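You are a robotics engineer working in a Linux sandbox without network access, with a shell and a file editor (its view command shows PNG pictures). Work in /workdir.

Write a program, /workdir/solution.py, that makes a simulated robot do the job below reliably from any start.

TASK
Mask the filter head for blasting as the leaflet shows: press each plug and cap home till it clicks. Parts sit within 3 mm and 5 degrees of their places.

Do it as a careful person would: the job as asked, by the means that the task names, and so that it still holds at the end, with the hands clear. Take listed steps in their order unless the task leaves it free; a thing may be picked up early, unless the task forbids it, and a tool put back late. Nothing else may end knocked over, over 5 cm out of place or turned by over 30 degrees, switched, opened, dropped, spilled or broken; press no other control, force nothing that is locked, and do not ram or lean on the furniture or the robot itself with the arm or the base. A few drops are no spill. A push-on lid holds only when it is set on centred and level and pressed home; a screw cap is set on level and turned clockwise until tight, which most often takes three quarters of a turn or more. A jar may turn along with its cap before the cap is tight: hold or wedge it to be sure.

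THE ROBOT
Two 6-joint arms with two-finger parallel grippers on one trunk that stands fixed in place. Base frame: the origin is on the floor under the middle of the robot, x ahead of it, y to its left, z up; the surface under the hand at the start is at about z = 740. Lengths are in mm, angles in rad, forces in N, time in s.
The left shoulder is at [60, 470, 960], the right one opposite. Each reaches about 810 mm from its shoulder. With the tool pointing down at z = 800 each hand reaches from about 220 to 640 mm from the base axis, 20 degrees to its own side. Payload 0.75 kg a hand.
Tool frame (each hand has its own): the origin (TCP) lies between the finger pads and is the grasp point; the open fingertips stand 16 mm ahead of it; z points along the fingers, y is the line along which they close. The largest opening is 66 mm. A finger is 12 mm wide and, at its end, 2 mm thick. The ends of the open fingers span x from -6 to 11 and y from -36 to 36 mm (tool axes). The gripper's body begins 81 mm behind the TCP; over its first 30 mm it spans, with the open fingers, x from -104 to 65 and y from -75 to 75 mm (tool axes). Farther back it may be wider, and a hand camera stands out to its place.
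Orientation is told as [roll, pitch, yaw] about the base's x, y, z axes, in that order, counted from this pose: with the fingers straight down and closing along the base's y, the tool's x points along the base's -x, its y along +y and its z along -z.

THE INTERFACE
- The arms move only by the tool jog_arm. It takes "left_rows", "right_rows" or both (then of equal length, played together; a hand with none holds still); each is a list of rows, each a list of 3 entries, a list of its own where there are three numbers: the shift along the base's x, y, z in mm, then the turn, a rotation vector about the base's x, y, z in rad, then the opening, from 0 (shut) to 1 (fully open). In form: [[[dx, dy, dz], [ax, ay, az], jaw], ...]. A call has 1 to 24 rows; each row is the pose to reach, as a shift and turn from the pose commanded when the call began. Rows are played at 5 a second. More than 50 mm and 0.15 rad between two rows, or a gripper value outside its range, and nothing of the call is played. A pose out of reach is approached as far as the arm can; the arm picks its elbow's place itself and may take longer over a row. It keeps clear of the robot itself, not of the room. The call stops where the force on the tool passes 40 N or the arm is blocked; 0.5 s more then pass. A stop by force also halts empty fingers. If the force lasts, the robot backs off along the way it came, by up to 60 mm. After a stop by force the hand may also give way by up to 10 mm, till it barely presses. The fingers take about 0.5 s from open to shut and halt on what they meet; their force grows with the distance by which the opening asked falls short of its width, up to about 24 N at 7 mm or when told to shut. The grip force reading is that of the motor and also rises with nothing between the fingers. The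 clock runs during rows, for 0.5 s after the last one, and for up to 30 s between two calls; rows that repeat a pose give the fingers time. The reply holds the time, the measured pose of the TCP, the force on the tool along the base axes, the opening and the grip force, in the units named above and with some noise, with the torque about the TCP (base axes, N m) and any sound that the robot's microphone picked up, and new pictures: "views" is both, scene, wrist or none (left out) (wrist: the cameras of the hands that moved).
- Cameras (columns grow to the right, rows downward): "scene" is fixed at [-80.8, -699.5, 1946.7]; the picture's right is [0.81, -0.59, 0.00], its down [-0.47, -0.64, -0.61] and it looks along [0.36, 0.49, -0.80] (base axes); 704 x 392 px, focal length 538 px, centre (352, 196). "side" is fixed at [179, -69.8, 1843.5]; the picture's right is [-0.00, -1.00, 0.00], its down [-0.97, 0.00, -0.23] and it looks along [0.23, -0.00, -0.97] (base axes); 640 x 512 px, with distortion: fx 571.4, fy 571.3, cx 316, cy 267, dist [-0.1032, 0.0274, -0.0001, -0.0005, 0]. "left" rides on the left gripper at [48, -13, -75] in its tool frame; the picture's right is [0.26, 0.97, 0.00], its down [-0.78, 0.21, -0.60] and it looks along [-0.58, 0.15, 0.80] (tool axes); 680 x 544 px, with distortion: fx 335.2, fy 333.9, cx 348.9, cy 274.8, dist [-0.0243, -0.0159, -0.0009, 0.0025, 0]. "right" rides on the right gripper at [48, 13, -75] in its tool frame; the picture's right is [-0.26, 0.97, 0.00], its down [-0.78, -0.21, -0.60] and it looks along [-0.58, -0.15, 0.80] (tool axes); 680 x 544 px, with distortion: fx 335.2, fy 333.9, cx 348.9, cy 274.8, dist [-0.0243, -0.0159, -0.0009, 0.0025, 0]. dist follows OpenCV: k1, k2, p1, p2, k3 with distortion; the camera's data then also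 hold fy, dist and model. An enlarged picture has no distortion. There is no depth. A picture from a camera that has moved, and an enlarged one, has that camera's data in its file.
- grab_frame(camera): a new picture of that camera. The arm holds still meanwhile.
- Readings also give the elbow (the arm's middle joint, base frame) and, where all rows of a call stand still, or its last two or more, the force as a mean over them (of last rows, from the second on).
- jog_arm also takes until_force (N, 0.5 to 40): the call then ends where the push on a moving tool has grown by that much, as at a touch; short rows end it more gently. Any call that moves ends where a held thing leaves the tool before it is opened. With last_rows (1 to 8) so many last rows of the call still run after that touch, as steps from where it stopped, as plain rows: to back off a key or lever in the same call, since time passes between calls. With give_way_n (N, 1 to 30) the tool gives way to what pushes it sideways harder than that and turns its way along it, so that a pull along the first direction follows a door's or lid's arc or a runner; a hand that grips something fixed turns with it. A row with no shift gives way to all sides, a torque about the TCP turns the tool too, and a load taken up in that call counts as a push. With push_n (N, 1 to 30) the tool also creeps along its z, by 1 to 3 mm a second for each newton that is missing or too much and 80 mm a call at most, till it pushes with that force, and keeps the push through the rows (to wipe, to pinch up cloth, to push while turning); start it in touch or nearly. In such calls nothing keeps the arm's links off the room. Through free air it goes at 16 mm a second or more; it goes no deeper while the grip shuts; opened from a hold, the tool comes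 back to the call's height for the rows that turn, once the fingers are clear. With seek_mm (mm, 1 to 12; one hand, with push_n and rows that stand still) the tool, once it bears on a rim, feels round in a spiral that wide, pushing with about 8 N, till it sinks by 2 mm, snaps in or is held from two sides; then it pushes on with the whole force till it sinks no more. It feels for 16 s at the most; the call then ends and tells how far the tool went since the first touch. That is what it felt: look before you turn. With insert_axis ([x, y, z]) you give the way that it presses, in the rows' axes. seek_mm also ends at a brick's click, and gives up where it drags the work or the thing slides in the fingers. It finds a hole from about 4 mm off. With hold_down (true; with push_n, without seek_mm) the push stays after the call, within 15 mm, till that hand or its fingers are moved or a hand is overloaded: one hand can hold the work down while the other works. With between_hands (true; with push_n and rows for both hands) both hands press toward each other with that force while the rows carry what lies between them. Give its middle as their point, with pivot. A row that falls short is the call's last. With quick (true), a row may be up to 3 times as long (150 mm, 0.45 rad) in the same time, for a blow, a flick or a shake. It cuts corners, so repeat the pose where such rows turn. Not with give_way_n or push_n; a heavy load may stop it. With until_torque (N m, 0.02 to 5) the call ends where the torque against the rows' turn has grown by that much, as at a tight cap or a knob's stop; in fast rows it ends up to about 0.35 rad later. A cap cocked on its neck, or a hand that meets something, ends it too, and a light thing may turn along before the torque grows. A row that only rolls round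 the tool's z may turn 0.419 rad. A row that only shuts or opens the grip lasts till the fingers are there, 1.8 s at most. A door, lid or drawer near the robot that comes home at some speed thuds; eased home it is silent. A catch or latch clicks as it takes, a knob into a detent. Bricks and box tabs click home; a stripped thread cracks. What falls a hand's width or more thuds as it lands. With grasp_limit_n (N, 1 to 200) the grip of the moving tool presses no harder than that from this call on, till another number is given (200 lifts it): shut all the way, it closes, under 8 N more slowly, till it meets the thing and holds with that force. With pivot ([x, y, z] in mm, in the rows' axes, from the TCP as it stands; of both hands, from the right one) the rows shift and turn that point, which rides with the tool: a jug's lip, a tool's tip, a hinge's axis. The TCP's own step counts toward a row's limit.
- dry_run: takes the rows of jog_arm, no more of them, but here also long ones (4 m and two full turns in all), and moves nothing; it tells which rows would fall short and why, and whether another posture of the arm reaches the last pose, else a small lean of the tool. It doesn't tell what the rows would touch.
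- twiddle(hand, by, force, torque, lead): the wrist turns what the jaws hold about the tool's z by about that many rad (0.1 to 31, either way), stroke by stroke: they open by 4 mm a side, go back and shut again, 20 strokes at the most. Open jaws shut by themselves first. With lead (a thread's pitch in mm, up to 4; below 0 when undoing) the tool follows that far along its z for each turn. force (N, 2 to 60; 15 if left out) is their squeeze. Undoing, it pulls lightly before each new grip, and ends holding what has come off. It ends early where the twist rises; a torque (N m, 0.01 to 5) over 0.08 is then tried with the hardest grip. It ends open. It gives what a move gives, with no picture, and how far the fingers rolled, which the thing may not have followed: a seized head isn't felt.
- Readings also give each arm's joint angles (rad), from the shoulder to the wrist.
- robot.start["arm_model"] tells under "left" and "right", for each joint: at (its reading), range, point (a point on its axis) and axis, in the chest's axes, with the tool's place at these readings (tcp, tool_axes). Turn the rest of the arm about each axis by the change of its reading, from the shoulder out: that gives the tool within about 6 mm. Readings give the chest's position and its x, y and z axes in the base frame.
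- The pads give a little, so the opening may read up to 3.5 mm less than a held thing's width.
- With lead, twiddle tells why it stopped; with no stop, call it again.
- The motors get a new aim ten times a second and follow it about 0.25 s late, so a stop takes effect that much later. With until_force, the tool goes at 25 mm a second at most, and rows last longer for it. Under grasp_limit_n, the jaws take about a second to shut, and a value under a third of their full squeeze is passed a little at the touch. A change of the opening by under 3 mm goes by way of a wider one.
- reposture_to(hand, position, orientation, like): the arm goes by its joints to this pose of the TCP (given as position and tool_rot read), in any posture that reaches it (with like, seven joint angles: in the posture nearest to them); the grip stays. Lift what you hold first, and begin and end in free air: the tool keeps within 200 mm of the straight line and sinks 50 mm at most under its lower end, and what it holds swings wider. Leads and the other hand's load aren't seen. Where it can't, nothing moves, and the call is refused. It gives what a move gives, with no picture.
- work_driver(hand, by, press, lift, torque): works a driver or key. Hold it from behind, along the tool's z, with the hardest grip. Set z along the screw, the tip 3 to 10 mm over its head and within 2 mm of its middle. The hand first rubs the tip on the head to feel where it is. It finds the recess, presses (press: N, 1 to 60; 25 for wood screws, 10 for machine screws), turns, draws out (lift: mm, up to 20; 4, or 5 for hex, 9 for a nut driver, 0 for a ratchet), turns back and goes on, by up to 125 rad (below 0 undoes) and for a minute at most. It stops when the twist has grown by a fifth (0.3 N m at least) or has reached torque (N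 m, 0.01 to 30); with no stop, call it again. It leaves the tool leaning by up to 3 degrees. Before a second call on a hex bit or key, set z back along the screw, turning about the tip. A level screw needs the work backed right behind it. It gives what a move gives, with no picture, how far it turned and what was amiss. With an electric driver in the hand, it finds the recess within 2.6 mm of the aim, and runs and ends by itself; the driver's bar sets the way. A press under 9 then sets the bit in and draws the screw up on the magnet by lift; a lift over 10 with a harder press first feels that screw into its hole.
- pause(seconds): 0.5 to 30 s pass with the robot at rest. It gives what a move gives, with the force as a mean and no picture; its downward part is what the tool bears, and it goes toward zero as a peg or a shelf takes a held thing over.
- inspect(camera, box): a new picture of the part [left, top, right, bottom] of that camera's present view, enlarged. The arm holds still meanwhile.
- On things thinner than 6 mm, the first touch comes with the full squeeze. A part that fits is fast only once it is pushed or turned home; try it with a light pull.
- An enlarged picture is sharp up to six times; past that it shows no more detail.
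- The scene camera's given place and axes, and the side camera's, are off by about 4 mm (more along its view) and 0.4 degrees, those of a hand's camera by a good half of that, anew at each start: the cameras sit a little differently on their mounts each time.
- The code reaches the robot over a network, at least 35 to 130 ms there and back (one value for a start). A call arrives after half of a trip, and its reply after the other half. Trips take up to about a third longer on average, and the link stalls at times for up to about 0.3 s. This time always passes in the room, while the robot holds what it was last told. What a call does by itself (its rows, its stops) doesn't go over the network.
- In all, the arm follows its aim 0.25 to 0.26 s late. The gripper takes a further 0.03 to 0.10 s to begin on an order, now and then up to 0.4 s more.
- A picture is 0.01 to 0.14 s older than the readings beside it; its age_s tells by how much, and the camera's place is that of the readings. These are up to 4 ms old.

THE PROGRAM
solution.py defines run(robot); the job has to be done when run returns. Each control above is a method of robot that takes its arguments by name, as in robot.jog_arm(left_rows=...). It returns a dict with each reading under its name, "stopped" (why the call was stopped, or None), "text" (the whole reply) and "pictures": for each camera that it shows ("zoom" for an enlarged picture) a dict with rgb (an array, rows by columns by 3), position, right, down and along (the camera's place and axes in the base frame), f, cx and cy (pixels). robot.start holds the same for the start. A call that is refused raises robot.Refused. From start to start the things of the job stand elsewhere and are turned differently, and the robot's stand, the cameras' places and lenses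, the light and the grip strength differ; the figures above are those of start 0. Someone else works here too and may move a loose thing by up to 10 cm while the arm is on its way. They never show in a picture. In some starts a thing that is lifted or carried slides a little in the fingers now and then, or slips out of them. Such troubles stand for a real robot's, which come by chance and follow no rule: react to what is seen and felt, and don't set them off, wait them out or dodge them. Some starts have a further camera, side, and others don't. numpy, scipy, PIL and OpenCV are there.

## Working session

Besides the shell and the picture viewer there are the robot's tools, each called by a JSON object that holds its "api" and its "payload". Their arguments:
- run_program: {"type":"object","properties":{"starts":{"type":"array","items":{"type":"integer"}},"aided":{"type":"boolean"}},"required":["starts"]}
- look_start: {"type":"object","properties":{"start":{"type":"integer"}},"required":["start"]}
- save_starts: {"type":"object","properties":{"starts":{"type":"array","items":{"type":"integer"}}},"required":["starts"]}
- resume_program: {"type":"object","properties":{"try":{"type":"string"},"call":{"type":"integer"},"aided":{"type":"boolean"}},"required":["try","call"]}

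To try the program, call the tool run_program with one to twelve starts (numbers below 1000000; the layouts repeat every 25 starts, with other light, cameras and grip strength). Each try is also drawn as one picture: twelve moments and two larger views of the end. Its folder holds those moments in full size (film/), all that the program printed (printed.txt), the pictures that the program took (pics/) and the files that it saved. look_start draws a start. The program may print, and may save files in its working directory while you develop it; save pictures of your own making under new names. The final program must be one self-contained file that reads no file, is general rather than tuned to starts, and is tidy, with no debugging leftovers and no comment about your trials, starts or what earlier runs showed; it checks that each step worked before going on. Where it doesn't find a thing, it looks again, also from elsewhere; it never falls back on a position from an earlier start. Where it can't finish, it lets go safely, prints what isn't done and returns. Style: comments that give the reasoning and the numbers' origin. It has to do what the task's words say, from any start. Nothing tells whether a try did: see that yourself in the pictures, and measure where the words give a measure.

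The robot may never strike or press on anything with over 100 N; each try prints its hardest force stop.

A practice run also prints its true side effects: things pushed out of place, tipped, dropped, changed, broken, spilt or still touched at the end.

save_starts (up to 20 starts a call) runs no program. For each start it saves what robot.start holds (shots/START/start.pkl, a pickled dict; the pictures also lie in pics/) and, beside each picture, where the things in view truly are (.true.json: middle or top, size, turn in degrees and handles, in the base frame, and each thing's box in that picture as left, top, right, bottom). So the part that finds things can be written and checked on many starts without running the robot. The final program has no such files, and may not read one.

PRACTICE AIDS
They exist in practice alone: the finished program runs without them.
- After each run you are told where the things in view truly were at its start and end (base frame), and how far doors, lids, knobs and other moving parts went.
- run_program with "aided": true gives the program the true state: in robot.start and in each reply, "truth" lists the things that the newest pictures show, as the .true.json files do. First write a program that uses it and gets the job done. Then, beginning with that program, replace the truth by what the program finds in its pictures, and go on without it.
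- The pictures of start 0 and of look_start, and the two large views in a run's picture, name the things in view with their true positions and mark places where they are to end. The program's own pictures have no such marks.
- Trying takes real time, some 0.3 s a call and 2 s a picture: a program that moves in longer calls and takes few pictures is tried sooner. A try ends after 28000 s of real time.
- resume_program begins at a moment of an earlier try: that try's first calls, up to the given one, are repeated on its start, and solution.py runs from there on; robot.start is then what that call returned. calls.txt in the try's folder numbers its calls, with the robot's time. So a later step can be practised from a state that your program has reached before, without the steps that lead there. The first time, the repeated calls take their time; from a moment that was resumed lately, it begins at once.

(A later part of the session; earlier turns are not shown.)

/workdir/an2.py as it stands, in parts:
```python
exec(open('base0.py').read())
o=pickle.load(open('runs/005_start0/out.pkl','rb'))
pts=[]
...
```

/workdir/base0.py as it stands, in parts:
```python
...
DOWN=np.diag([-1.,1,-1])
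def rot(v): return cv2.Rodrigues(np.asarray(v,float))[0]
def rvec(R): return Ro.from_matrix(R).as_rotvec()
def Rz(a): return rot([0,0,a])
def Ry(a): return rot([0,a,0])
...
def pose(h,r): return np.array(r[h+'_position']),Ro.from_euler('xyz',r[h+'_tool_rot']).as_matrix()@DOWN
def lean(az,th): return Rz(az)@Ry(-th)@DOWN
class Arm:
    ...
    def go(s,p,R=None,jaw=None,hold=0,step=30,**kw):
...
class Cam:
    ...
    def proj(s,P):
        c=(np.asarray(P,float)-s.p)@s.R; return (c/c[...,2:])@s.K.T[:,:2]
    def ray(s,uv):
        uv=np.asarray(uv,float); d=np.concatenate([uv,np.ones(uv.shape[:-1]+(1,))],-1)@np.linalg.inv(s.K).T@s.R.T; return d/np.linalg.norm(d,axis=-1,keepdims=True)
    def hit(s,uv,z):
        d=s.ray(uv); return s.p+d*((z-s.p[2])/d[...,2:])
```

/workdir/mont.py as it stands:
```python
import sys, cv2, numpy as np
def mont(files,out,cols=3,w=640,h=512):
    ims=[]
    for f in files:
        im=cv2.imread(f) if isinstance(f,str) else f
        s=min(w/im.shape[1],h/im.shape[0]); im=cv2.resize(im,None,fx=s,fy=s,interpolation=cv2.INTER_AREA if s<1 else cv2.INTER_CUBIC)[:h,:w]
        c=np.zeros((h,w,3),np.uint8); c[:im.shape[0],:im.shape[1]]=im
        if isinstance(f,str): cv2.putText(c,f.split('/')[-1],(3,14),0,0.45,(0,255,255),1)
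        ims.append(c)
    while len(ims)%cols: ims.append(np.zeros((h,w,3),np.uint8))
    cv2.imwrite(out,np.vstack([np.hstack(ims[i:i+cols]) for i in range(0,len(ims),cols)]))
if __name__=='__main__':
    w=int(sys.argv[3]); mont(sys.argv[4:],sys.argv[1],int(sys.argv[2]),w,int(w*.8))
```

View /workdir/v/m.png

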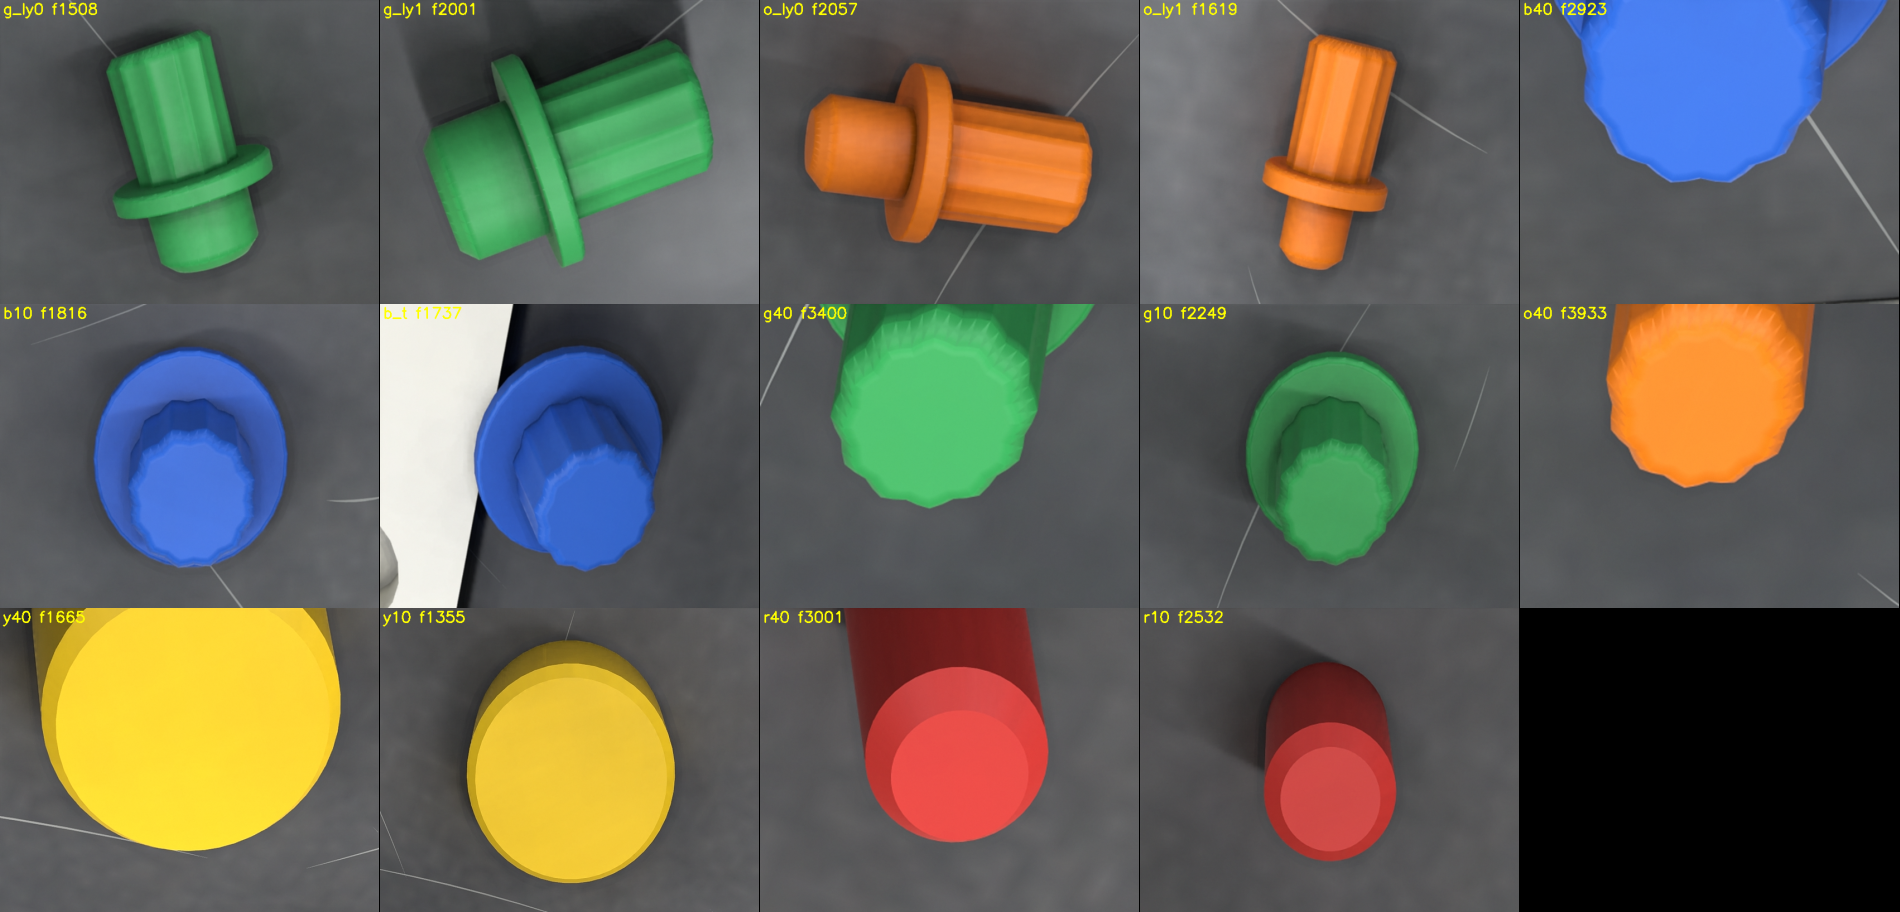

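```bash
cd /workdir; cat > geo.py <<'E'
# development copy of the head tracker with free dimensions, to measure them
exec(open('/workdir/base0.py').read())
from scipy.optimize import least_squares
G0=dict(hx=122,hy=78,cr=18,pz=22,pc=0.0,bx=74,gx=48,gy=55,gy0=59,ox=30,oy=-55,sx=104,sy=60,
 bz=32,bri=13.3,bro=20,gri=8.5,gro=14.5,ori=5.5,oro=11.5,yri=12,yro=19,yz=42,yc=1,ybr=28,ybz=25,sr=4,sz=43,sc=.7,wr=9,wz=24)
def model(G,eye,keep=None):
    """points, tangents, tags"""
    P=[];T=[];tag=[];cyl=[];vis=[]
    def circle(c,r,z,name,n,front=False,back=False):
        a=np.arange(n)*2*np.pi/n; N=np.column_stack([np.cos(a),np.sin(a),0*a]); p=np.array([*c,z])+r*N
        P.append(p);T.append(np.cross([0,0,1],N));tag.extend([name]*n); f=((eye-p)*N).sum(1)>0
        vis.append(f if front else ~f if back else np.ones(n,bool))
    def sides(c,r,z0,z1,name,n):
        d=eye[:2]-c; D=np.hypot(*d); a0=np.arctan2(d[1],d[0]); da=np.arccos(min(1,r/D))
        for s in(1,-1):
            z=z0+(z1-z0)*(np.arange(n)+.5)/n
            P.append(np.column_stack([0*z+c[0]+r*np.cos(a0+s*da),0*z+c[1]+r*np.sin(a0+s*da),z]));T.append(np.tile([0,0,s*1.],(n,1)));tag.extend([name]*n);vis.append(np.full(n,D>r+.3*(eye[2]-z1)))
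    g=G
    for k,cs in dict(b=[(g['bx'],0),(-g['bx'],0)],g=[(g['gx'],g['gy']),(0,g['gy0']),(-g['gx'],g['gy'])],o=[(g['ox'],g['oy']),(-g['ox'],g['oy'])]).items():
        for c in cs:
            circle(c,g[k+'ri'],g['bz'],k+'in',36);circle(c,g[k+'ro'],g['bz'],k+'out',48);circle(c,g[k+'ro'],g['pz'],k+'base',48,True);sides(c,g[k+'ro'],g['pz'],g['bz'],k+'side',4);cyl.append((*c,g[k+'ro'],g['bz']))
    c=(0,0);circle(c,g['yri'],g['yz'],'yin',48);circle(c,g['yro']-g['yc'],g['yz'],'ytop',48);sides(c,g['yro'],g['ybz'],g['yz']-g['yc'],'yside',6);circle(c,g['yro'],g['ybz'],'yfoot',48,True)
    circle(c,g['ybr'],g['ybz'],'yring',64);circle(c,g['ybr'],g['pz'],'yringbase',64,True);cyl+=[(0,0,g['yro'],g['yz']-g['yc']),(0,0,g['ybr'],g['ybz'])]
    for sx in(1,-1):
        for sy in(1,-1):
            c=(sx*g['sx'],sy*g['sy']);circle(c,g['sr']-g['sc'],g['sz'],'stop',16);sides(c,g['sr'],g['wz'],g['sz']-1,'sside',8);circle(c,g['wr'],g['wz'],'wtop',32);circle(c,g['wr'],g['pz'],'wbase',32,True);circle(c,g['sr'],g['wz'],'sfoot',16,True);cyl+=[(*c,g['sr'],g['sz']-g['sc'])]
    pts=[];nr=[]
    for i,(sx,sy) in enumerate([(1,1),(-1,1),(-1,-1),(1,-1)]):
        a=(i+(np.arange(10)+.5)/10)*np.pi/2;N=np.column_stack([np.cos(a),np.sin(a)]);pts.append(N*g['cr']+[sx*(g['hx']-g['cr']),sy*(g['hy']-g['cr'])]);nr.append(N)
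    for s in(1,-1):
        t=np.linspace(-1,1,40);pts.append(np.column_stack([t*(g['hx']-g['cr']),0*t+s*g['hy']]));nr.append(np.tile([0,s],(40,1)))
        t=np.linspace(-1,1,25);pts.append(np.column_stack([0*t+s*g['hx'],t*(g['hy']-g['cr'])]));nr.append(np.tile([s,0],(25,1)))
    pts=np.vstack(pts);N=np.column_stack([np.vstack(nr),0*pts[:,0]])
    for name,ins,z,fr in[('ptop',g['pc'],g['pz'],False),('pbot',0,0,True)]:
        p=np.column_stack([pts,0*pts[:,0]+z])-ins*N;P.append(p);T.append(np.cross([0,0,1],N));tag+=[name]*len(p);vis.append((((eye-p)*N).sum(1)>0) if fr else np.ones(len(p),bool))
    P=np.vstack(P);T=np.vstack(T)
    if keep is not None: return P[keep]
    vis=np.concatenate(vis); d=eye-P
    for x,y,r,z in cyl:
        tmax=(z-P[:,2])/d[:,2]; e=np.array([x,y])-P[:,:2]; t=np.clip((e*d[:,:2]).sum(1)/(d[:,:2]**2).sum(1),0,np.maximum(tmax,0))
        vis&=~((tmax>1e-6)&(np.linalg.norm(e-t[:,None]*d[:,:2],axis=1)<r-.02))
    return P,T,np.array(tag),vis
def sample(im,uv): return cv2.remap(im,uv[...,0].astype(np.float32),uv[...,1].astype(np.float32),cv2.INTER_LINEAR,borderMode=cv2.BORDER_REPLICATE)
def view(c,G,mask):
    P,T,tag,vis=model(G,c.p); uv=c.proj(P); t=c.proj(P+.01*T)-uv; n=np.column_stack([t[:,1],-t[:,0]]); n/=np.linalg.norm(n,axis=1,keepdims=True)+1e-12
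    h,w=c.rgb.shape[:2]; vis&=((P-c.p)@c.R[:,2]>10)
    if mask is not None:
        vis&=(uv[:,0]>4)&(uv[:,0]<w-5)&(uv[:,1]>4)&(uv[:,1]<h-5); i=np.where(vis)[0]; vis[i]=~mask[uv[i,1].astype(int),uv[i,0].astype(int)]
    i=np.where(vis)[0]; return i,P[i],uv[i],n[i],tag[i]
def gray(c): return np.log(cv2.GaussianBlur(c.rgb.mean(2).astype(np.float32),(0,0),.8)+30)
def getmask(c):
    rgb=cv2.GaussianBlur(c.rgb,(0,0),1).astype(float); col=(rgb.max(2)-rgb.min(2))/(rgb.max(2)+20)>.35
    dark=(rgb.mean(2)<52).astype(np.uint8); n,lab=cv2.connectedComponents(dark); ids=np.unique(np.concatenate([lab[-150:,:8].ravel(),lab[-200:,-8:].ravel(),lab[-8:].ravel()])); 
    return cv2.dilate((col|(np.isin(lab,ids[ids>0]))).astype(np.uint8),np.ones((9,9)))>0
def match(c,g,uv,n,w):
    s=np.arange(-w-1,w+1.01,.5); t=np.column_stack([-n[:,1],n[:,0]])
    pr=sum(sample(g,uv[:,None]+s[None,:,None]*n[:,None]+k*t[:,None]) for k in(-1.5,0,1.5))/3
    d=(pr[:,2:]-pr[:,:-2]); s=s[1:-1]; a=abs(d); pk=(a[:,1:-1]>a[:,:-2])&(a[:,1:-1]>=a[:,2:])
    sc=pk*np.sqrt(a[:,1:-1])*np.exp(-.5*(s[1:-1]/(.7*w))**2); k=sc.argmax(1)+1; i=np.arange(len(k))
    off=s[k]+.25*(a[i,k-1]-a[i,k+1])/np.minimum(a[i,k-1]-2*a[i,k]+a[i,k+1],-1e-9); st=a[i,k]*(sc.max(1)>0)
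    return np.where(st>0,off,0),st**2/(st**2+.015**2),d[i,k]
def moved(c,x,p,R): c.R=rot(x[3:])@R; c.p=p+x[:3]
def refine(c,G,mask,ws,prior=None):
    g=gray(c)
    for w in ws:
        i,P,uv,n,tag=view(c,G,mask); off,wt,_=match(c,g,uv,n,w); p,R=c.p,c.R; J=[]
        for k in range(6):
            x=np.zeros(6);x[k]=1e-4;moved(c,x,p,R);J.append(((c.proj(P)-uv)*n).sum(1)/1e-4)
        J=np.array(J).T;x=np.zeros(6)
        for _ in range(6):
            r=off-J@x;W=wt/(1+(r/(.25*w))**2)**2;x=np.linalg.solve(J.T@(W[:,None]*J)+np.diag([1e-2]*3+[100]*3),J.T@(W*off))
        moved(c,x,p,R)
    return (wt*(abs(r)<.7)).sum(),len(r)
def coarse(c,G,mask,rng=90):
    g=gray(c);gx=cv2.Sobel(g,cv2.CV_32F,1,0)/8;gy=cv2.Sobel(g,cv2.CV_32F,0,1)/8;m=gx*gx+gy*gy+.015**2
    F=[cv2.resize(cv2.GaussianBlur(f/m*~mask,(0,0),3),None,fx=.5,fy=.5) for f in(gx*gx-gy*gy,2*gx*gy)]
    p,R=c.p,c.R;res=[];r=rng//2;F=cv2.copyMakeBorder(np.dstack(F),2*r,2*r,2*r,2*r,0)
    for dz in(-16,-8,0,8,16):
      for ro in(-.06,0,.06):
        c.p=p+[0,0,dz];c.R=R@Rz(ro);i,P,uv,n,tag=view(c,G,None);Tm=np.zeros((F.shape[0]-2*r,F.shape[1]-2*r,2),np.float32);q=np.round(uv/2).astype(int)+r
        ok=(q>=0).all(1)&(q[:,0]<Tm.shape[1])&(q[:,1]<Tm.shape[0]);Tm[q[ok,1],q[ok,0]]=np.column_stack([n[:,0]**2-n[:,1]**2,2*n[:,0]*n[:,1]])[ok]
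        _,v,_,l=cv2.minMaxLoc(cv2.matchTemplate(F,Tm,cv2.TM_CCORR));sh=2*(np.array(l)-r);m0=np.clip(np.median(uv[ok],0),60,480);a,b=c.ray(m0+sh),c.ray(m0);res.append((v,c.p,rot(np.cross(a,b))@c.R))
    res.sort(key=lambda x:-x[0]);out=[]
    for v,c.p,c.R in res[:4]: out.append((refine(c,G,mask,[10,10,8,6,5,4,3,2]),c.p,c.R))
    s,c.p,c.R=max(out,key=lambda x:x[0][0]);return s
def draw(c,G,mask):
    i,P,uv,n,tag=view(c,G,mask);im=cv2.resize(c.rgb[...,::-1],None,fx=2,fy=2,interpolation=cv2.INTER_CUBIC)
    for u in uv: cv2.circle(im,tuple(np.round((u*2+.5)*16).astype(int).tolist()),24,(0,0,255),-1,cv2.LINE_AA,4)
    return im
def bundle(cs,masks,G,free,w):
    obs=[]
    for c,m in zip(cs,masks):
        i,P,uv,n,tag=view(c,G,m);off,wt,sg=match(c,gray(c),uv,n,w);obs.append((i,uv,n,off,wt,tag,sg))
    nf=len(free);Js=[]
    for k,(c,(i,uv,n,off,wt,tag,sg)) in enumerate(zip(cs,obs)):
        J=np.zeros((len(i),nf+6*len(cs)));p,R=c.p,c.R
        for a,f in enumerate(free): J[:,a]=((c.proj(model({**G,f:G[f]+1e-3},c.p,i))-uv)*n).sum(1)/1e-3
        for a in range(6):
            x=np.zeros(6);x[a]=1e-5;moved(c,x,p,R);J[:,nf+6*k+a]=((c.proj(model(G,p,i))-uv)*n).sum(1)/1e-5
        c.p,c.R=p,R;Js.append(J)
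    J=np.vstack(Js);off=np.concatenate([o[3] for o in obs]);wt=np.concatenate([o[4] for o in obs]);x=np.zeros(J.shape[1])
    for _ in range(8):
        r=off-J@x;W=wt/(1+(r/(.3*w))**2)**2;x=np.linalg.solve(J.T@(W[:,None]*J)+np.diag([1.]*nf+([1e-2]*3+[100]*3)*len(cs)),J.T@(W*off))
    for a,f in enumerate(free):G[f]+=x[a]
    for k,c in enumerate(cs):moved(c,x[nf+6*k:nf+6*k+6],c.p,c.R)
    return r,wt,np.concatenate([o[5] for o in obs]),np.concatenate([o[6] for o in obs])
E
cat > an3.py <<'E'
exec(open('geo.py').read())
from mont import mont
o=pickle.load(open('runs/005_start0/out.pkl','rb'))
H=Rz(np.radians(171));O=np.array([455,-17,740.])
cs=[];ms=[];G=dict(G0)
for k in ['side0','side1','scene']+['w%d'%i for i in range(7)]:
    c=Cam(o[k]);c.p=H.T@(c.p-O);c.R=H.T@c.R;m=getmask(c) if k[0]=='w' else np.zeros(c.rgb.shape[:2],bool);c.p0,c.R0=c.p,c.R
    print(k,coarse(c,G,m));cs.append(c);ms.append(m)
free=[f for f in G if f not in('hx','pc')]
for w in[6,6,5,4,4,3,3,2,2]: r,wt,tag,sg=bundle(cs,ms,G,free,w)
print({k:round(float(v),2) for k,v in G.items()})
for c in cs: print(H@(c.p-c.p0),np.degrees(H@rvec(c.R@c.R0.T)),refine(c,G,ms[cs.index(c)],[2]))
mont([draw(cs[i],G,ms[i]) for i in(2,3,5,9)],'v/m.png',2,900,600)
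E
python3 an3.py
```

```text
side0 (np.float32(413.56482), 1043)
side1 (np.float32(366.23038), 913)
scene (np.float32(623.3103), 1597)
w0 (np.float32(344.9293), 1050)
w1 (np.float32(358.40646), 1120)
w2 (np.float32(442.0805), 1245)
w3 (np.float32(351.7494), 1008)
w4 (np.float32(293.5357), 880)
w5 (np.float32(290.76233), 965)
w6 (np.float32(171.0143), 672)
{'hx': 122.0, 'hy': 78.29, 'cr': 19.18, 'pz': 20.73, 'pc': 0.0, 'bx': 74.52, 'gx': 48.31, 'gy': 54.31, 'gy0': 58.35, 'ox': 30.23, 'oy': -55.45, 'sx': 102.75, 'sy': 58.42, 'bz': 33.76, 'bri': 12.77, 'bro': 18.81, 'gri': 8.27, 'gro': 13.82, 'ori': 5.25, 'oro': 10.72, 'yri': 11.86, 'yro': 19.05, 'yz': 39.81, 'yc': 1.74, 'ybr': 26.17, 'ybz': 24.56, 'sr': 3.43, 'sz': 42.09, 'sc': 0.42, 'wr': 9.09, 'wz': 23.45}
[-2.17 -2.82  2.64] [ 0.12 -0.2   0.3 ] (np.float32(854.744), 1047)
[-0.02 -2.93  3.17] [ 0.13 -0.08  0.31] (np.float32(738.6865), 915)
[ 0.27 -3.88  0.92] [-0.07  0.06  0.18] (np.float32(1287.7374), 1601)
[ 2.87 -3.34 -1.2 ] [ 1.07  0.17 -0.44] (np.float32(733.84155), 1055)
[ 2.58 -3.7  -0.92] [ 1.28  0.28 -0.22] (np.float32(873.1924), 1114)
[ 3.04 -3.08 -0.5 ] [1.33 0.69 0.34] (np.float32(959.46484), 1251)
[ 1.07 -4.17 -0.37] [ 1.04  0.58 -0.  ] (np.float32(777.1846), 1008)
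[ 3.29 -1.4  -0.86] [ 1.39  0.39 -0.33] (np.float32(672.69354), 882)
[ 3.63 -4.16 -0.66] [ 0.95  0.04 -0.66] (np.float32(659.2624), 949)
[ 4.1  -3.74 -1.12] [ 0.93 -0.02 -0.69] (np.float32(387.49518), 659)
```

View /workdir/v/m.png

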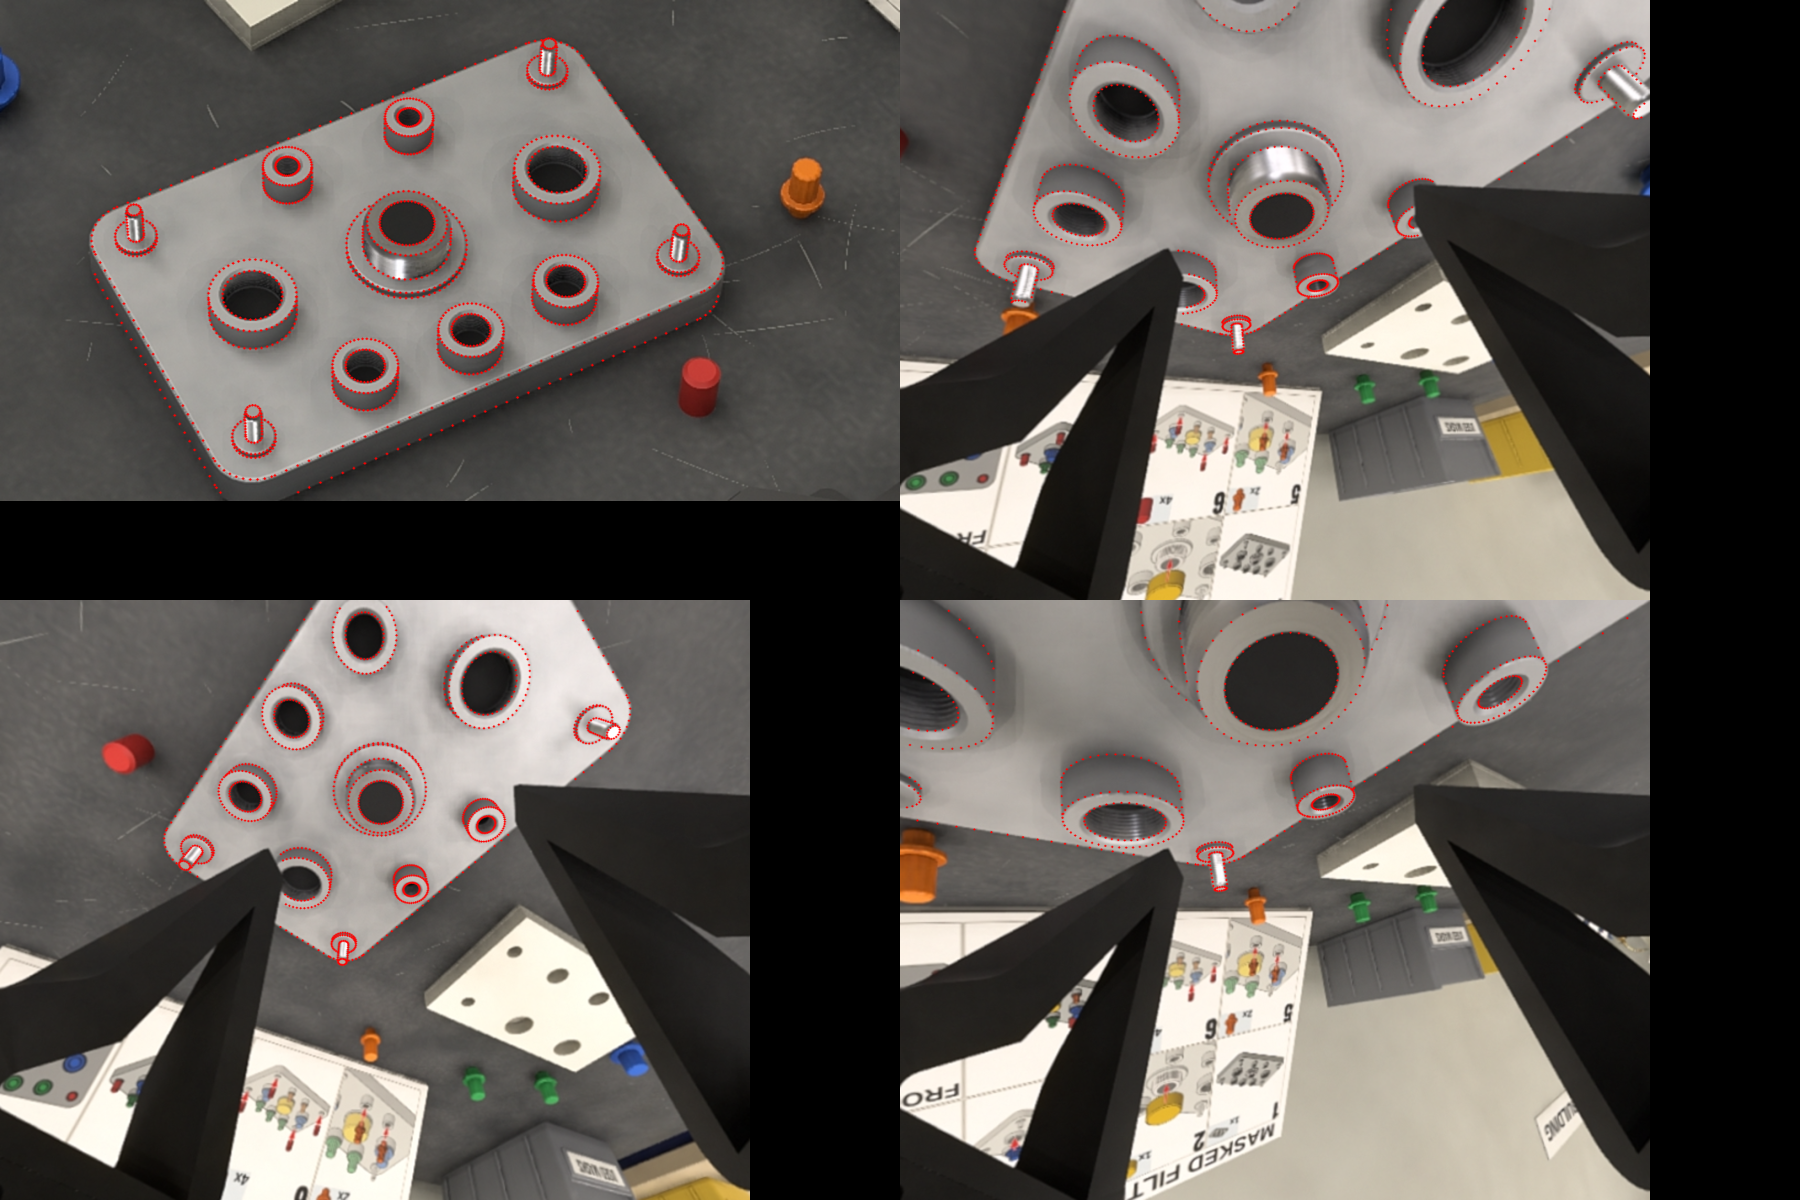

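```bash
cd /workdir; python3 - <<'E'
s=open('geo.py').read()
s=s.replace("def gray(c): return np.log(cv2.GaussianBlur(c.rgb.mean(2).astype(np.float32),(0,0),.8)+30)","def gray(c): return cv2.GaussianBlur(c.rgb.mean(2).astype(np.float32),(0,0),.8)/170")
s=s.replace("""    for name,ins,z,fr in[('ptop',g['pc'],g['pz'],False),('pbot',0,0,True)]:
        p=np.column_stack([pts,0*pts[:,0]+z])-ins*N;P.append(p);T.append(np.cross([0,0,1],N));tag+=[name]*len(p);vis.append((((eye-p)*N).sum(1)>0) if fr else np.ones(len(p),bool))
""","""    for name,ins,z in[('ptop',g['pc'],g['pz']),('pmid',0,g['pz']-g['pc']),('pfront',0,g['pz']-g['pf']),('pbot',0,g['z0'])]:
        p=np.column_stack([pts,0*pts[:,0]+z])-ins*N;P.append(p);T.append(np.cross([0,0,1],N));tag+=[name]*len(p)
        f=((eye-p)*N).sum(1)>0; ch=((eye-p)*(N+[0,0,1])).sum(1)>0
        vis.append(dict(ptop=~ch,pmid=ch&~f,pfront=f,pbot=f)[name])
""").replace("pc=0.0,","pc=1.0,pf=1.0,z0=0,").replace("bz=32,bri=13.3,bro=20,gri=8.5,gro=14.5,ori=5.5,oro=11.5,yri=12,yro=19,yz=42,yc=1,ybr=28,ybz=25,sr=4,sz=43,sc=.7,wr=9,wz=24","bz=34,bri=13,bro=18.5,gri=8.5,gro=13.5,ori=5.5,oro=10.5,yri=12,yro=19,yz=40,yc=2,ybr=26,ybz=25,sr=4,sz=43,sc=1,wr=9,wz=24").replace("gy=55,gy0=59","gy=54,gy0=58").replace("sx=104,sy=60","sx=102,sy=58")
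open('geo.py','w').write(s)
s=open('an3.py').read().replace("('hx','pc')","('bx','bz')").replace("[6,6,5,4,4,3,3,2,2]","[4,4,3,3,2,2,2]").replace("print(k,coarse(c,G,m))","coarse(c,G,m)").replace("for c in cs: print","if 0: print")
s+="\nprint('; '.join('%s n%d in%.2f pos%.2f'%(t,(tag==t).sum(),(wt*(abs(r)<.7))[tag==t].mean(),(sg[(tag==t)&(abs(r)<.7)]>0).mean()) for t in np.unique(tag)))"
open('an3.py','w').write(s)
E
python3 an3.py
cat > an4.py <<'E'
exec(open('geo.py').read())
from mont import mont
o=pickle.load(open('runs/007_start24/out.pkl','rb'))
def outline(c):
    rgb=cv2.GaussianBlur(c.rgb.astype(np.float32),(0,0),1); ch=rgb.max(2)-rgb.min(2); m=(ch>.5*cv2.dilate(ch,np.ones((9,9)))+2)&(ch>25)
    x=max(cv2.findContours(cv2.morphologyEx(m.astype(np.uint8),cv2.MORPH_CLOSE,np.ones((9,9))),cv2.RETR_EXTERNAL,cv2.CHAIN_APPROX_NONE)[0],key=cv2.contourArea)[:,0].astype(float)
    return x[(x>2).all(1)&(x<[677,541]).all(1)][::4]
A=np.arange(64)*2*np.pi/64
def sd(c,pieces,p,ax,pts):
    u=np.cross(ax,[.3,.5,.1]);u/=np.linalg.norm(u);v=np.cross(ax,u);ring=np.outer(np.cos(A),u)+np.outer(np.sin(A),v);out=[]
    for pc in pieces:
        uv=c.proj(np.vstack([p+z*ax+r*ring for z,r in pc]));h=uv[cv2.convexHull(uv.astype(np.float32),returnPoints=False)[:,0]];e=np.roll(h,-1,0)-h;n=np.column_stack([e[:,1],-e[:,0]]);n/=np.linalg.norm(n,axis=1,keepdims=True)
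        out.append((pts@n.T-(h*n).sum(1)).max(1))
    return np.min(out,0)+.5
def plug(g,R): 
    rs,ch,cr,z1,z2,rk,ck,H=g; return [[(0,rs-cr),(ch,rs),(z1,rs)],[(z1,R),(z2,R)],[(z2,rk),(H-ck,rk),(H,rk-ck)]]
def cap(g,R): return [[(0,R),(g[0]-g[1],R),(g[0],R-g[1])]]
for names,R,g0,fn in[(['g_ly0','g_ly1','g10'],12.5,[8.3,2,2,11,14,8,1,32],plug),(['o_ly0','o_ly1'],9.5,[5.3,2,2,11,14,6,1,32],plug),(['b10','b_t'],17.5,[12.8,2,2,11,14,10,1,32],plug),(['y10','y40'],23.5,[21,2],cap),(['r10','r40'],8,[24,2],cap)]:
    cs=[Cam(o[k]) for k in names];ps=[outline(c) for c in cs];X=[]
    def res1(x,c,pts,g): ax=Rz(x[3])@Ry(x[4])[:,2];return sd(c,fn(g,R),x[:3]-12*ax,ax,pts)
    for k,c,pts in zip(names,cs,ps):
        best=min((least_squares(res1,[*c.hit(pts.mean(0),752),a,1.8 if 'ly' in k else .1],args=(c,pts,g0),loss='soft_l1',x_scale=[1,1,1,.1,.1],max_nfev=40) for a in range(0,6)),key=lambda r:r.cost);X+=list(best.x)
    n=len(g0);r=least_squares(lambda x:np.concatenate([res1(x[n+5*i:n+5*i+5],c,pts,x[:n]) for i,(c,pts) in enumerate(zip(cs,ps))]+[(x[:n]-g0)*2]),g0+X,loss='soft_l1',f_scale=2,x_scale='jac',max_nfev=40)
    print(names,r.x[:n],'rms',r.fun.std());print(r.x[n:].reshape(-1,5)*[1,1,1,57.3,57.3])
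E
python3 an4.py
```

```text
{'hx': 121.73, 'hy': 77.8, 'cr': 18.32, 'pz': 20.95, 'pc': 1.05, 'pf': 0.96, 'z0': 0.48, 'bx': 74.0, 'gx': 47.98, 'gy': 53.98, 'gy0': 57.97, 'ox': 30.01, 'oy': -55.01, 'sx': 102.06, 'sy': 57.99, 'bz': 34.0, 'bri': 12.84, 'bro': 18.65, 'gri': 8.36, 'gro': 13.68, 'ori': 5.36, 'oro': 10.61, 'yri': 11.91, 'yro': 18.98, 'yz': 40.05, 'yc': 1.8, 'ybr': 25.99, 'ybz': 24.96, 'sr': 3.37, 'sz': 42.1, 'sc': 0.47, 'wr': 9.04, 'wz': 23.79}
bbase n283 in0.79 pos0.00; bin n452 in0.88 pos0.00; bout n635 in0.69 pos1.00; bside n87 in0.29 pos0.63; gbase n367 in0.73 pos0.00; gin n708 in0.88 pos0.00; gout n955 in0.76 pos1.00; gside n92 in0.35 pos0.58; obase n407 in0.80 pos0.00; oin n622 in0.86 pos0.00; oout n824 in0.64 pos1.00; oside n122 in0.34 pos0.28; pbot n209 in0.67 pos0.87; pfront n227 in0.83 pos1.00; pmid n434 in0.96 pos1.00; ptop n250 in0.99 pos1.00; sfoot n183 in0.57 pos0.78; sside n332 in0.39 pos0.84; stop n337 in0.87 pos0.94; wbase n355 in0.97 pos0.00; wtop n653 in0.60 pos0.47; yfoot n196 in0.86 pos0.16; yin n480 in0.99 pos0.00; yring n474 in0.64 pos0.50; yringbase n247 in0.89 pos0.00; yside n81 in0.84 pos0.39; ytop n465 in0.79 pos0.80
['g_ly0', 'g_ly1', 'g10'] [ 8.09  1.78  1.87 11.14 13.97  7.86  1.04 32.05] rms 1.2874963939727468
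[[369.51 261.39 753.66 182.39 101.56]
 [367.64 258.79 753.57 182.7  100.91]
 [377.11 159.07 751.63  20.02   3.39]]
['o_ly0', 'o_ly1'] [ 5.19  1.45  1.24 11.11 13.84  6.32  1.84 31.84] rms 2.056517766451267
[[425.58 491.87 749.88 102.49  75.67]
 [429.35 490.91 751.55  93.05 100.95]]
['b10', 'b_t'] [13.13  1.85  2.   11.37 13.53 10.52  0.78 32.22] rms 0.989503616476587
[[362.66 365.79 752.7  224.74  -3.43]
 [561.29 346.06 759.99  12.53  18.08]]
['y10', 'y40'] [21.25  2.04] rms 0.5002734602512503
[[ 437.21 -174.33  751.97  141.39   -1.27]
 [ 438.64 -171.5   752.72  142.82   -2.5 ]]
['r10', 'r40'] [23.94  2.06] rms 0.492001566565757
[[ 351.92 -226.82  751.84  170.54   -1.58]
 [ 354.18 -228.35  751.51  351.39    2.41]]
```

```bash
cd /workdir
cat > an5.py <<'E'
exec(open('geo.py').read())
from mont import mont
ims=[]
for s in (0,1,2):
  st=pickle.load(open(f'shots/{s}/start.pkl','rb'))
  for h in ['right','left']:
    c=Cam(st['pictures'][h]);p,R=pose(h,st);c.p=R.T@(c.p-p);c.R=R.T@c.R
    if s==0: print(c.p)
    for y in(33,-33):
        X,Z=np.meshgrid(np.arange(-25,30,.2),np.arange(-30,25,.2));P=np.dstack([X,0*X+y,Z]);im=sample(c.rgb[...,::-1],c.proj(P));im=(255*(im/255.)**.6).astype(np.uint8)
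        for v in range(-20,30,10):
            im[::4,int((v+25)*5)]=(0,255,255) if v else (0,0,255); im[int((v+30)*5),::4]=(0,255,255) if v else (0,0,255)
        ims.append(im)
mont(ims,'v/m.png',4,275,275)
E
python3 an5.py
```

```text
[ 48.19  12.21 -75.47]
[ 47.93 -12.91 -75.37]
```

View /workdir/v/m.png

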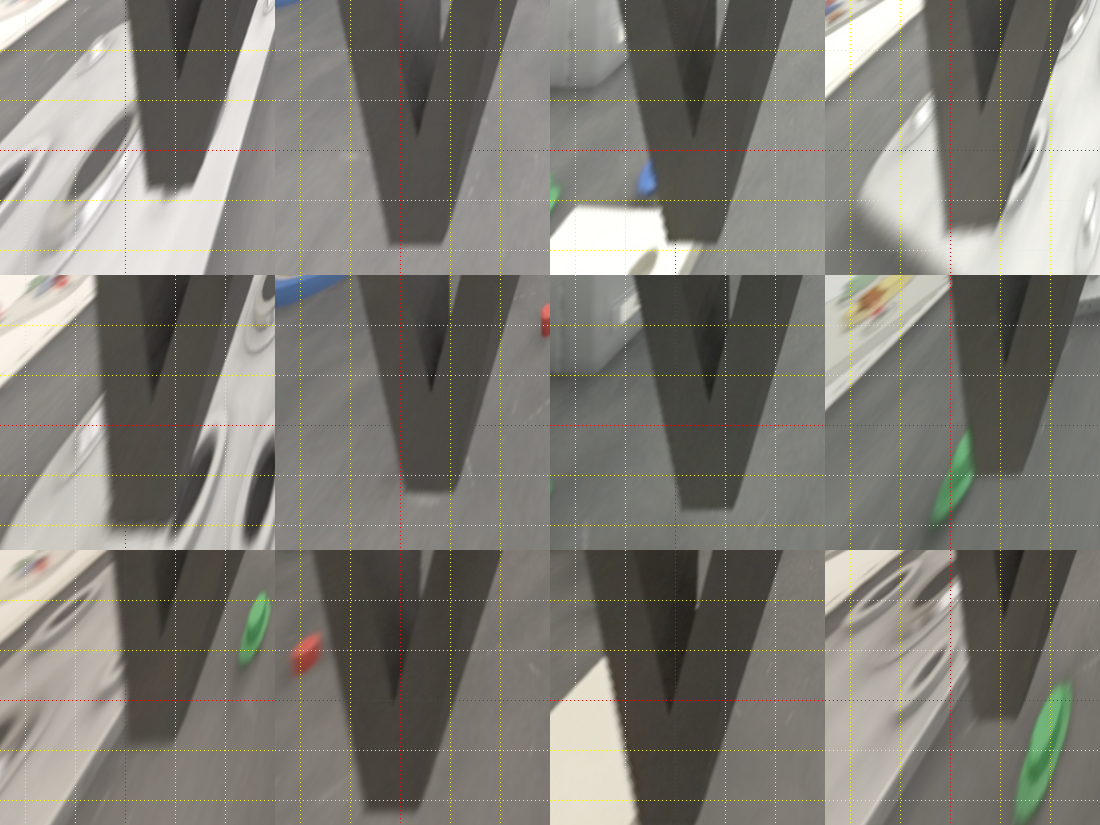

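```bash
cd /workdir; cat > an6.py <<'E'
exec(open('geo.py').read())
import os,itertools
from mont import mont
F=dict(zt=16,xf=-1,kf=.16,xn=9,kn=.27,t0=1.5,kt=.3,y0=0.)
def fing(F,w=66):
    P=[];T=[]
    for s in(1,-1):
        y=w/2+F['y0']
        poly=np.array([[F['xf']-40*F['kf'],s*y,F['zt']-40],[F['xf'],s*y,F['zt']],[F['xn'],s*y,F['zt']],[F['xn'],s*(y+F['t0']),F['zt']],[F['xn']+30*F['kn'],s*(y+F['t0']+30*F['kt']),F['zt']-30]])
        for a,b,n in zip(poly,poly[1:],(20,8,1,20)):
            t=(np.arange(n)+1)/(n+1);P.append(a+t[:,None]*(b-a));T.append(np.tile(s*(b-a),(n,1)))
    return np.vstack(P),np.vstack(T)
def vw(c,F):
    P,T=fing(F);uv=c.proj(P);t=c.proj(P+.001*T)-uv;n=np.column_stack([t[:,1],-t[:,0]]);return P,uv,n/np.linalg.norm(n,axis=1,keepdims=True)
def mt(g,uv,n,w):
    s=np.arange(-w-1,w+1.01,.5);pr=sample(g,uv[:,None]+s[None,:,None]*n[:,None]);d=-(pr[:,2:]-pr[:,:-2]);s=s[1:-1];ins=sample(g,uv[:,None]+(s[None,:,None]+3)*n[:,None])
    k=(d*(ins<.33)).argmax(1);return s[k],d[np.arange(len(k)),k]>.02
cs=[]
for s in sorted(int(x) for x in os.listdir('shots')):
  st=pickle.load(open(f'shots/{s}/start.pkl','rb'))
  for h in ['right','left']:
    c=Cam(st['pictures'][h]);p,R=pose(h,st);c.p=R.T@(c.p-p);c.R=R.T@c.R;c.p0=c.p.copy();c.g=gray(c);cs.append(c)
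free=[f for f in F]
for it,w in enumerate([25,20,20,15,10,8,6,4,3,3,3]):
    Js=[];O=[];W=[]
    for k,c in enumerate(cs):
        P,uv,n=vw(c,F);off,wt=mt(c.g,uv,n,w);J=np.zeros((len(P),len(free)+3*len(cs)))
        for a,f in enumerate(free):J[:,a]=((c.proj(fing({**F,f:F[f]+1e-4})[0])-uv)*n).sum(1)/1e-4
        for a in range(3):J[:,len(free)+3*k+a]=((c.proj(P-1e-4*np.eye(3)[a])-uv)*n).sum(1)/1e-4
        Js.append(J);O.append(off);W.append(wt)
    J=np.vstack(Js);off=np.concatenate(O);wt=np.concatenate(W);x=np.zeros(J.shape[1]);pr=np.array([.01]*len(free)+[.25]*3*len(cs));cur=np.concatenate([np.zeros(len(free))]+[c.p-c.p0 for c in cs])
    for _ in range(5):
        r=off-J@x;Wt=wt/(1+(r/(.4*w))**2)**2;x=np.linalg.solve(J.T@(Wt[:,None]*J)+np.diag(pr),J.T@(Wt*off)-pr*cur)
    for a,f in enumerate(free):F[f]+=x[a]
    for k,c in enumerate(cs):c.p=c.p+x[len(free)+3*k:][:3]
print({k:round(float(v),3) for k,v in F.items()},np.mean(abs(r)<1),wt.mean());d=np.array([c.p-c.p0 for c in cs]);print(d.mean(0),d.std(0),abs(d).max(0))
ims=[]
for c in cs[:4]:
    im=c.rgb[...,::-1].copy()
    for u in vw(c,F)[1]:cv2.circle(im,tuple(np.round(u).astype(int).tolist()),1,(0,0,255),-1)
    ims.append(im[120:420])
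mont(ims,'v/m.png',2,680,300)
E
python3 an6.py
```

```text
{'zt': -8.101, 'xf': 8.083, 'kf': -0.3, 'xn': 18.149, 'kn': 0.776, 't0': -2.667, 'kt': -1.061, 'y0': -4.995} 0.2708333333333333 0.23758503401360545
[ 0. -0. -0.] [2.21 2.89 1.37] [10.12  5.96  8.9 ]
```

View /workdir/v/m.png

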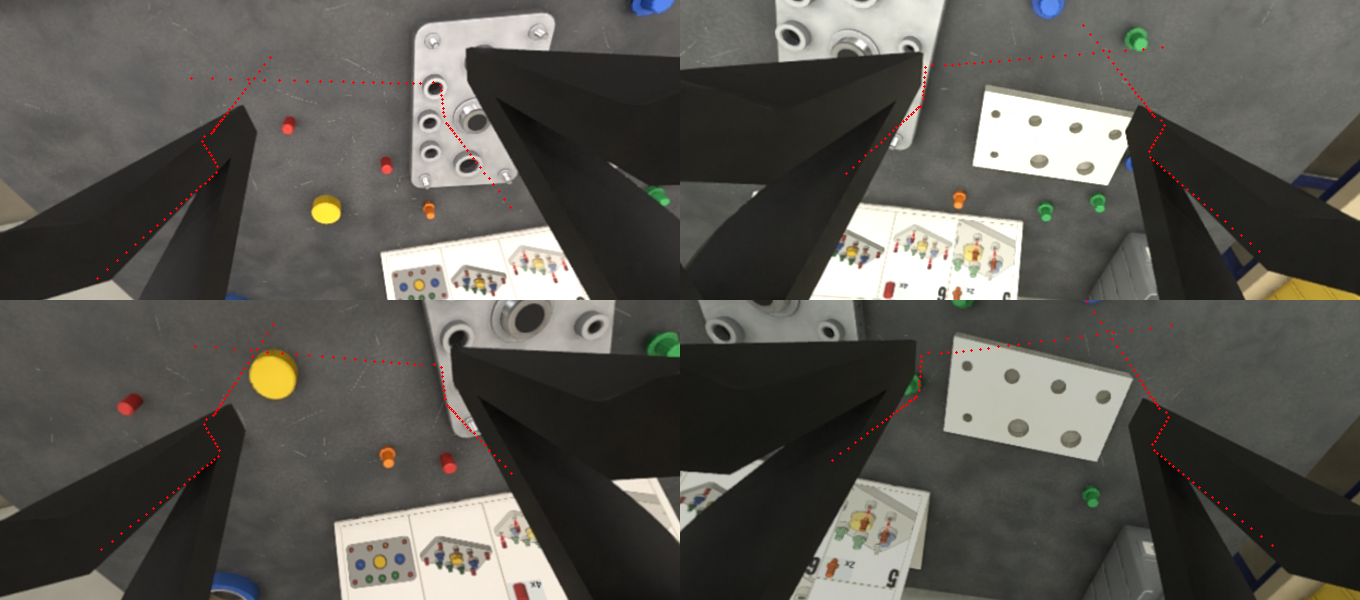

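```bash
cd /workdir; sed -i 's/T.append(np.tile(s\*(b-a),(n,1)))/T.append(np.tile(-s*(b-a),(n,1)))/' an6.py; python3 an6.py
```

```text
{'zt': 12.612, 'xf': 0.415, 'kf': 0.211, 'xn': 9.967, 'kn': 0.205, 't0': 1.386, 'kt': 0.418, 'y0': -1.037} 0.7960884353741496 0.9639455782312926
[-0.    0.01  0.  ] [1.87 1.72 2.12] [5.86 4.37 5.53]
```

View /workdir/v/m.png

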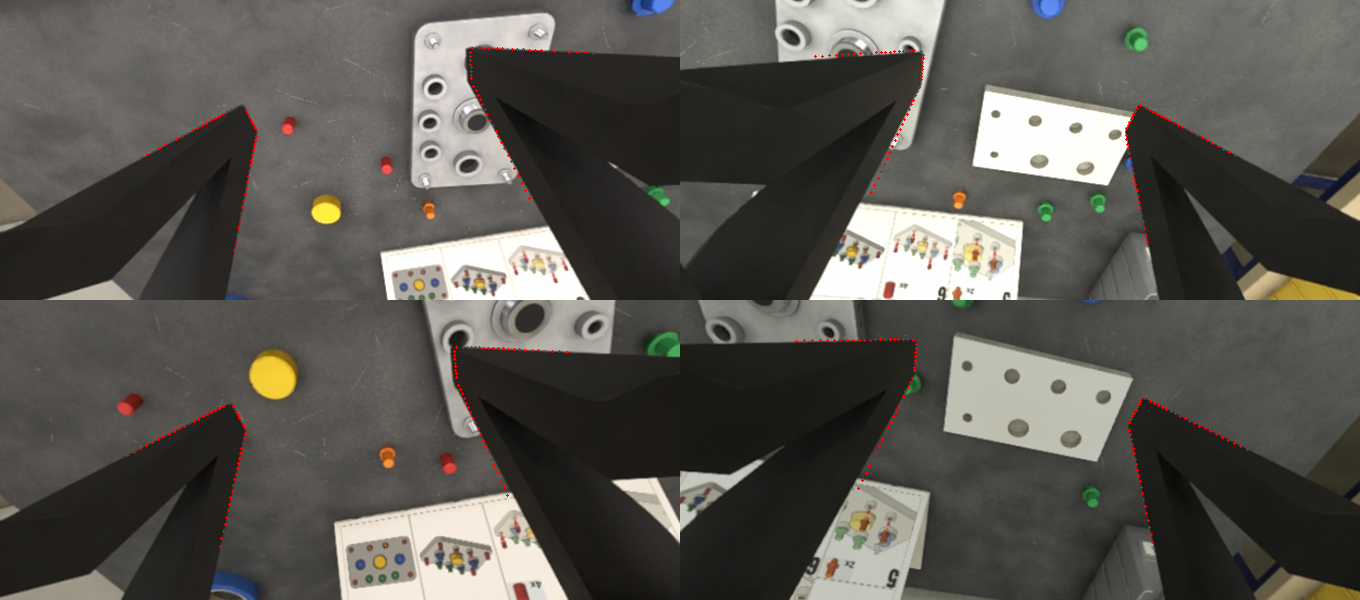

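```bash
cd /workdir; python3 - <<'E'
s=open('an6.py').read()
s=s.replace("y0=0.)","y0=0.,ky=0.,yn=0.)").replace("[F['xf']-40*F['kf'],s*y,F['zt']-40]","[F['xf']-40*F['kf'],s*(y+40*F['ky']),F['zt']-40]").replace("free=[f for f in F]","free=[f for f in F if f!='yn']")
open('an6.py','w').write(s)
E
python3 an6.py
```

```text
{'zt': 11.647, 'xf': 0.872, 'kf': 0.355, 'xn': 10.367, 'kn': 0.192, 't0': 1.723, 'kt': 0.46, 'y0': -1.583, 'ky': 0.097, 'yn': 0.0} 0.948469387755102 0.992517006802721
[ 0.  0. -0.] [1.85 1.64 1.94] [5.71 4.43 5.02]
```

```bash
cd /workdir; cat base0.py > solution.py; cat >> solution.py <<'E'
def run(robot):
    R=Arm(robot,'right'); L=Arm(robot,'left')
    for A,y in ((L,450),(R,-400)):
        A.r=robot.reposture_to(hand=A.h,position=[330,y,1030],orientation=[0,0,0]); A.p=np.array([330,y,1030.]); A.R=DOWN.copy()
    out={}
    c=Cam(robot.start['pictures']['side'])
    for k,roll in enumerate([0,np.pi/2,3.0]):
        r=R.go([250,-30,1200],lean(np.radians(66),np.radians(88))@Rz(roll),jaw=.2,hold=3,views='wrist')
        p,M=pose('right',r); out['w%d'%k]=(r['pictures']['right'],p,M,r['right_gripper_width'])
        for name,q,h in(('a',p-M[:,2]*95,135),('b',p-M[:,2]*15,42)):
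            u,v=c.proj(q); out[name+str(k)]=(robot.inspect(camera='side',box=[int(u-h*1.25),int(v-h),int(u+h*1.25),min(512,int(v+h))])['pictures']['zoom'],p,M,r['right_gripper_width'])
    pickle.dump(out,open('out.pkl','wb'))
E
```

```text
(no output)
```

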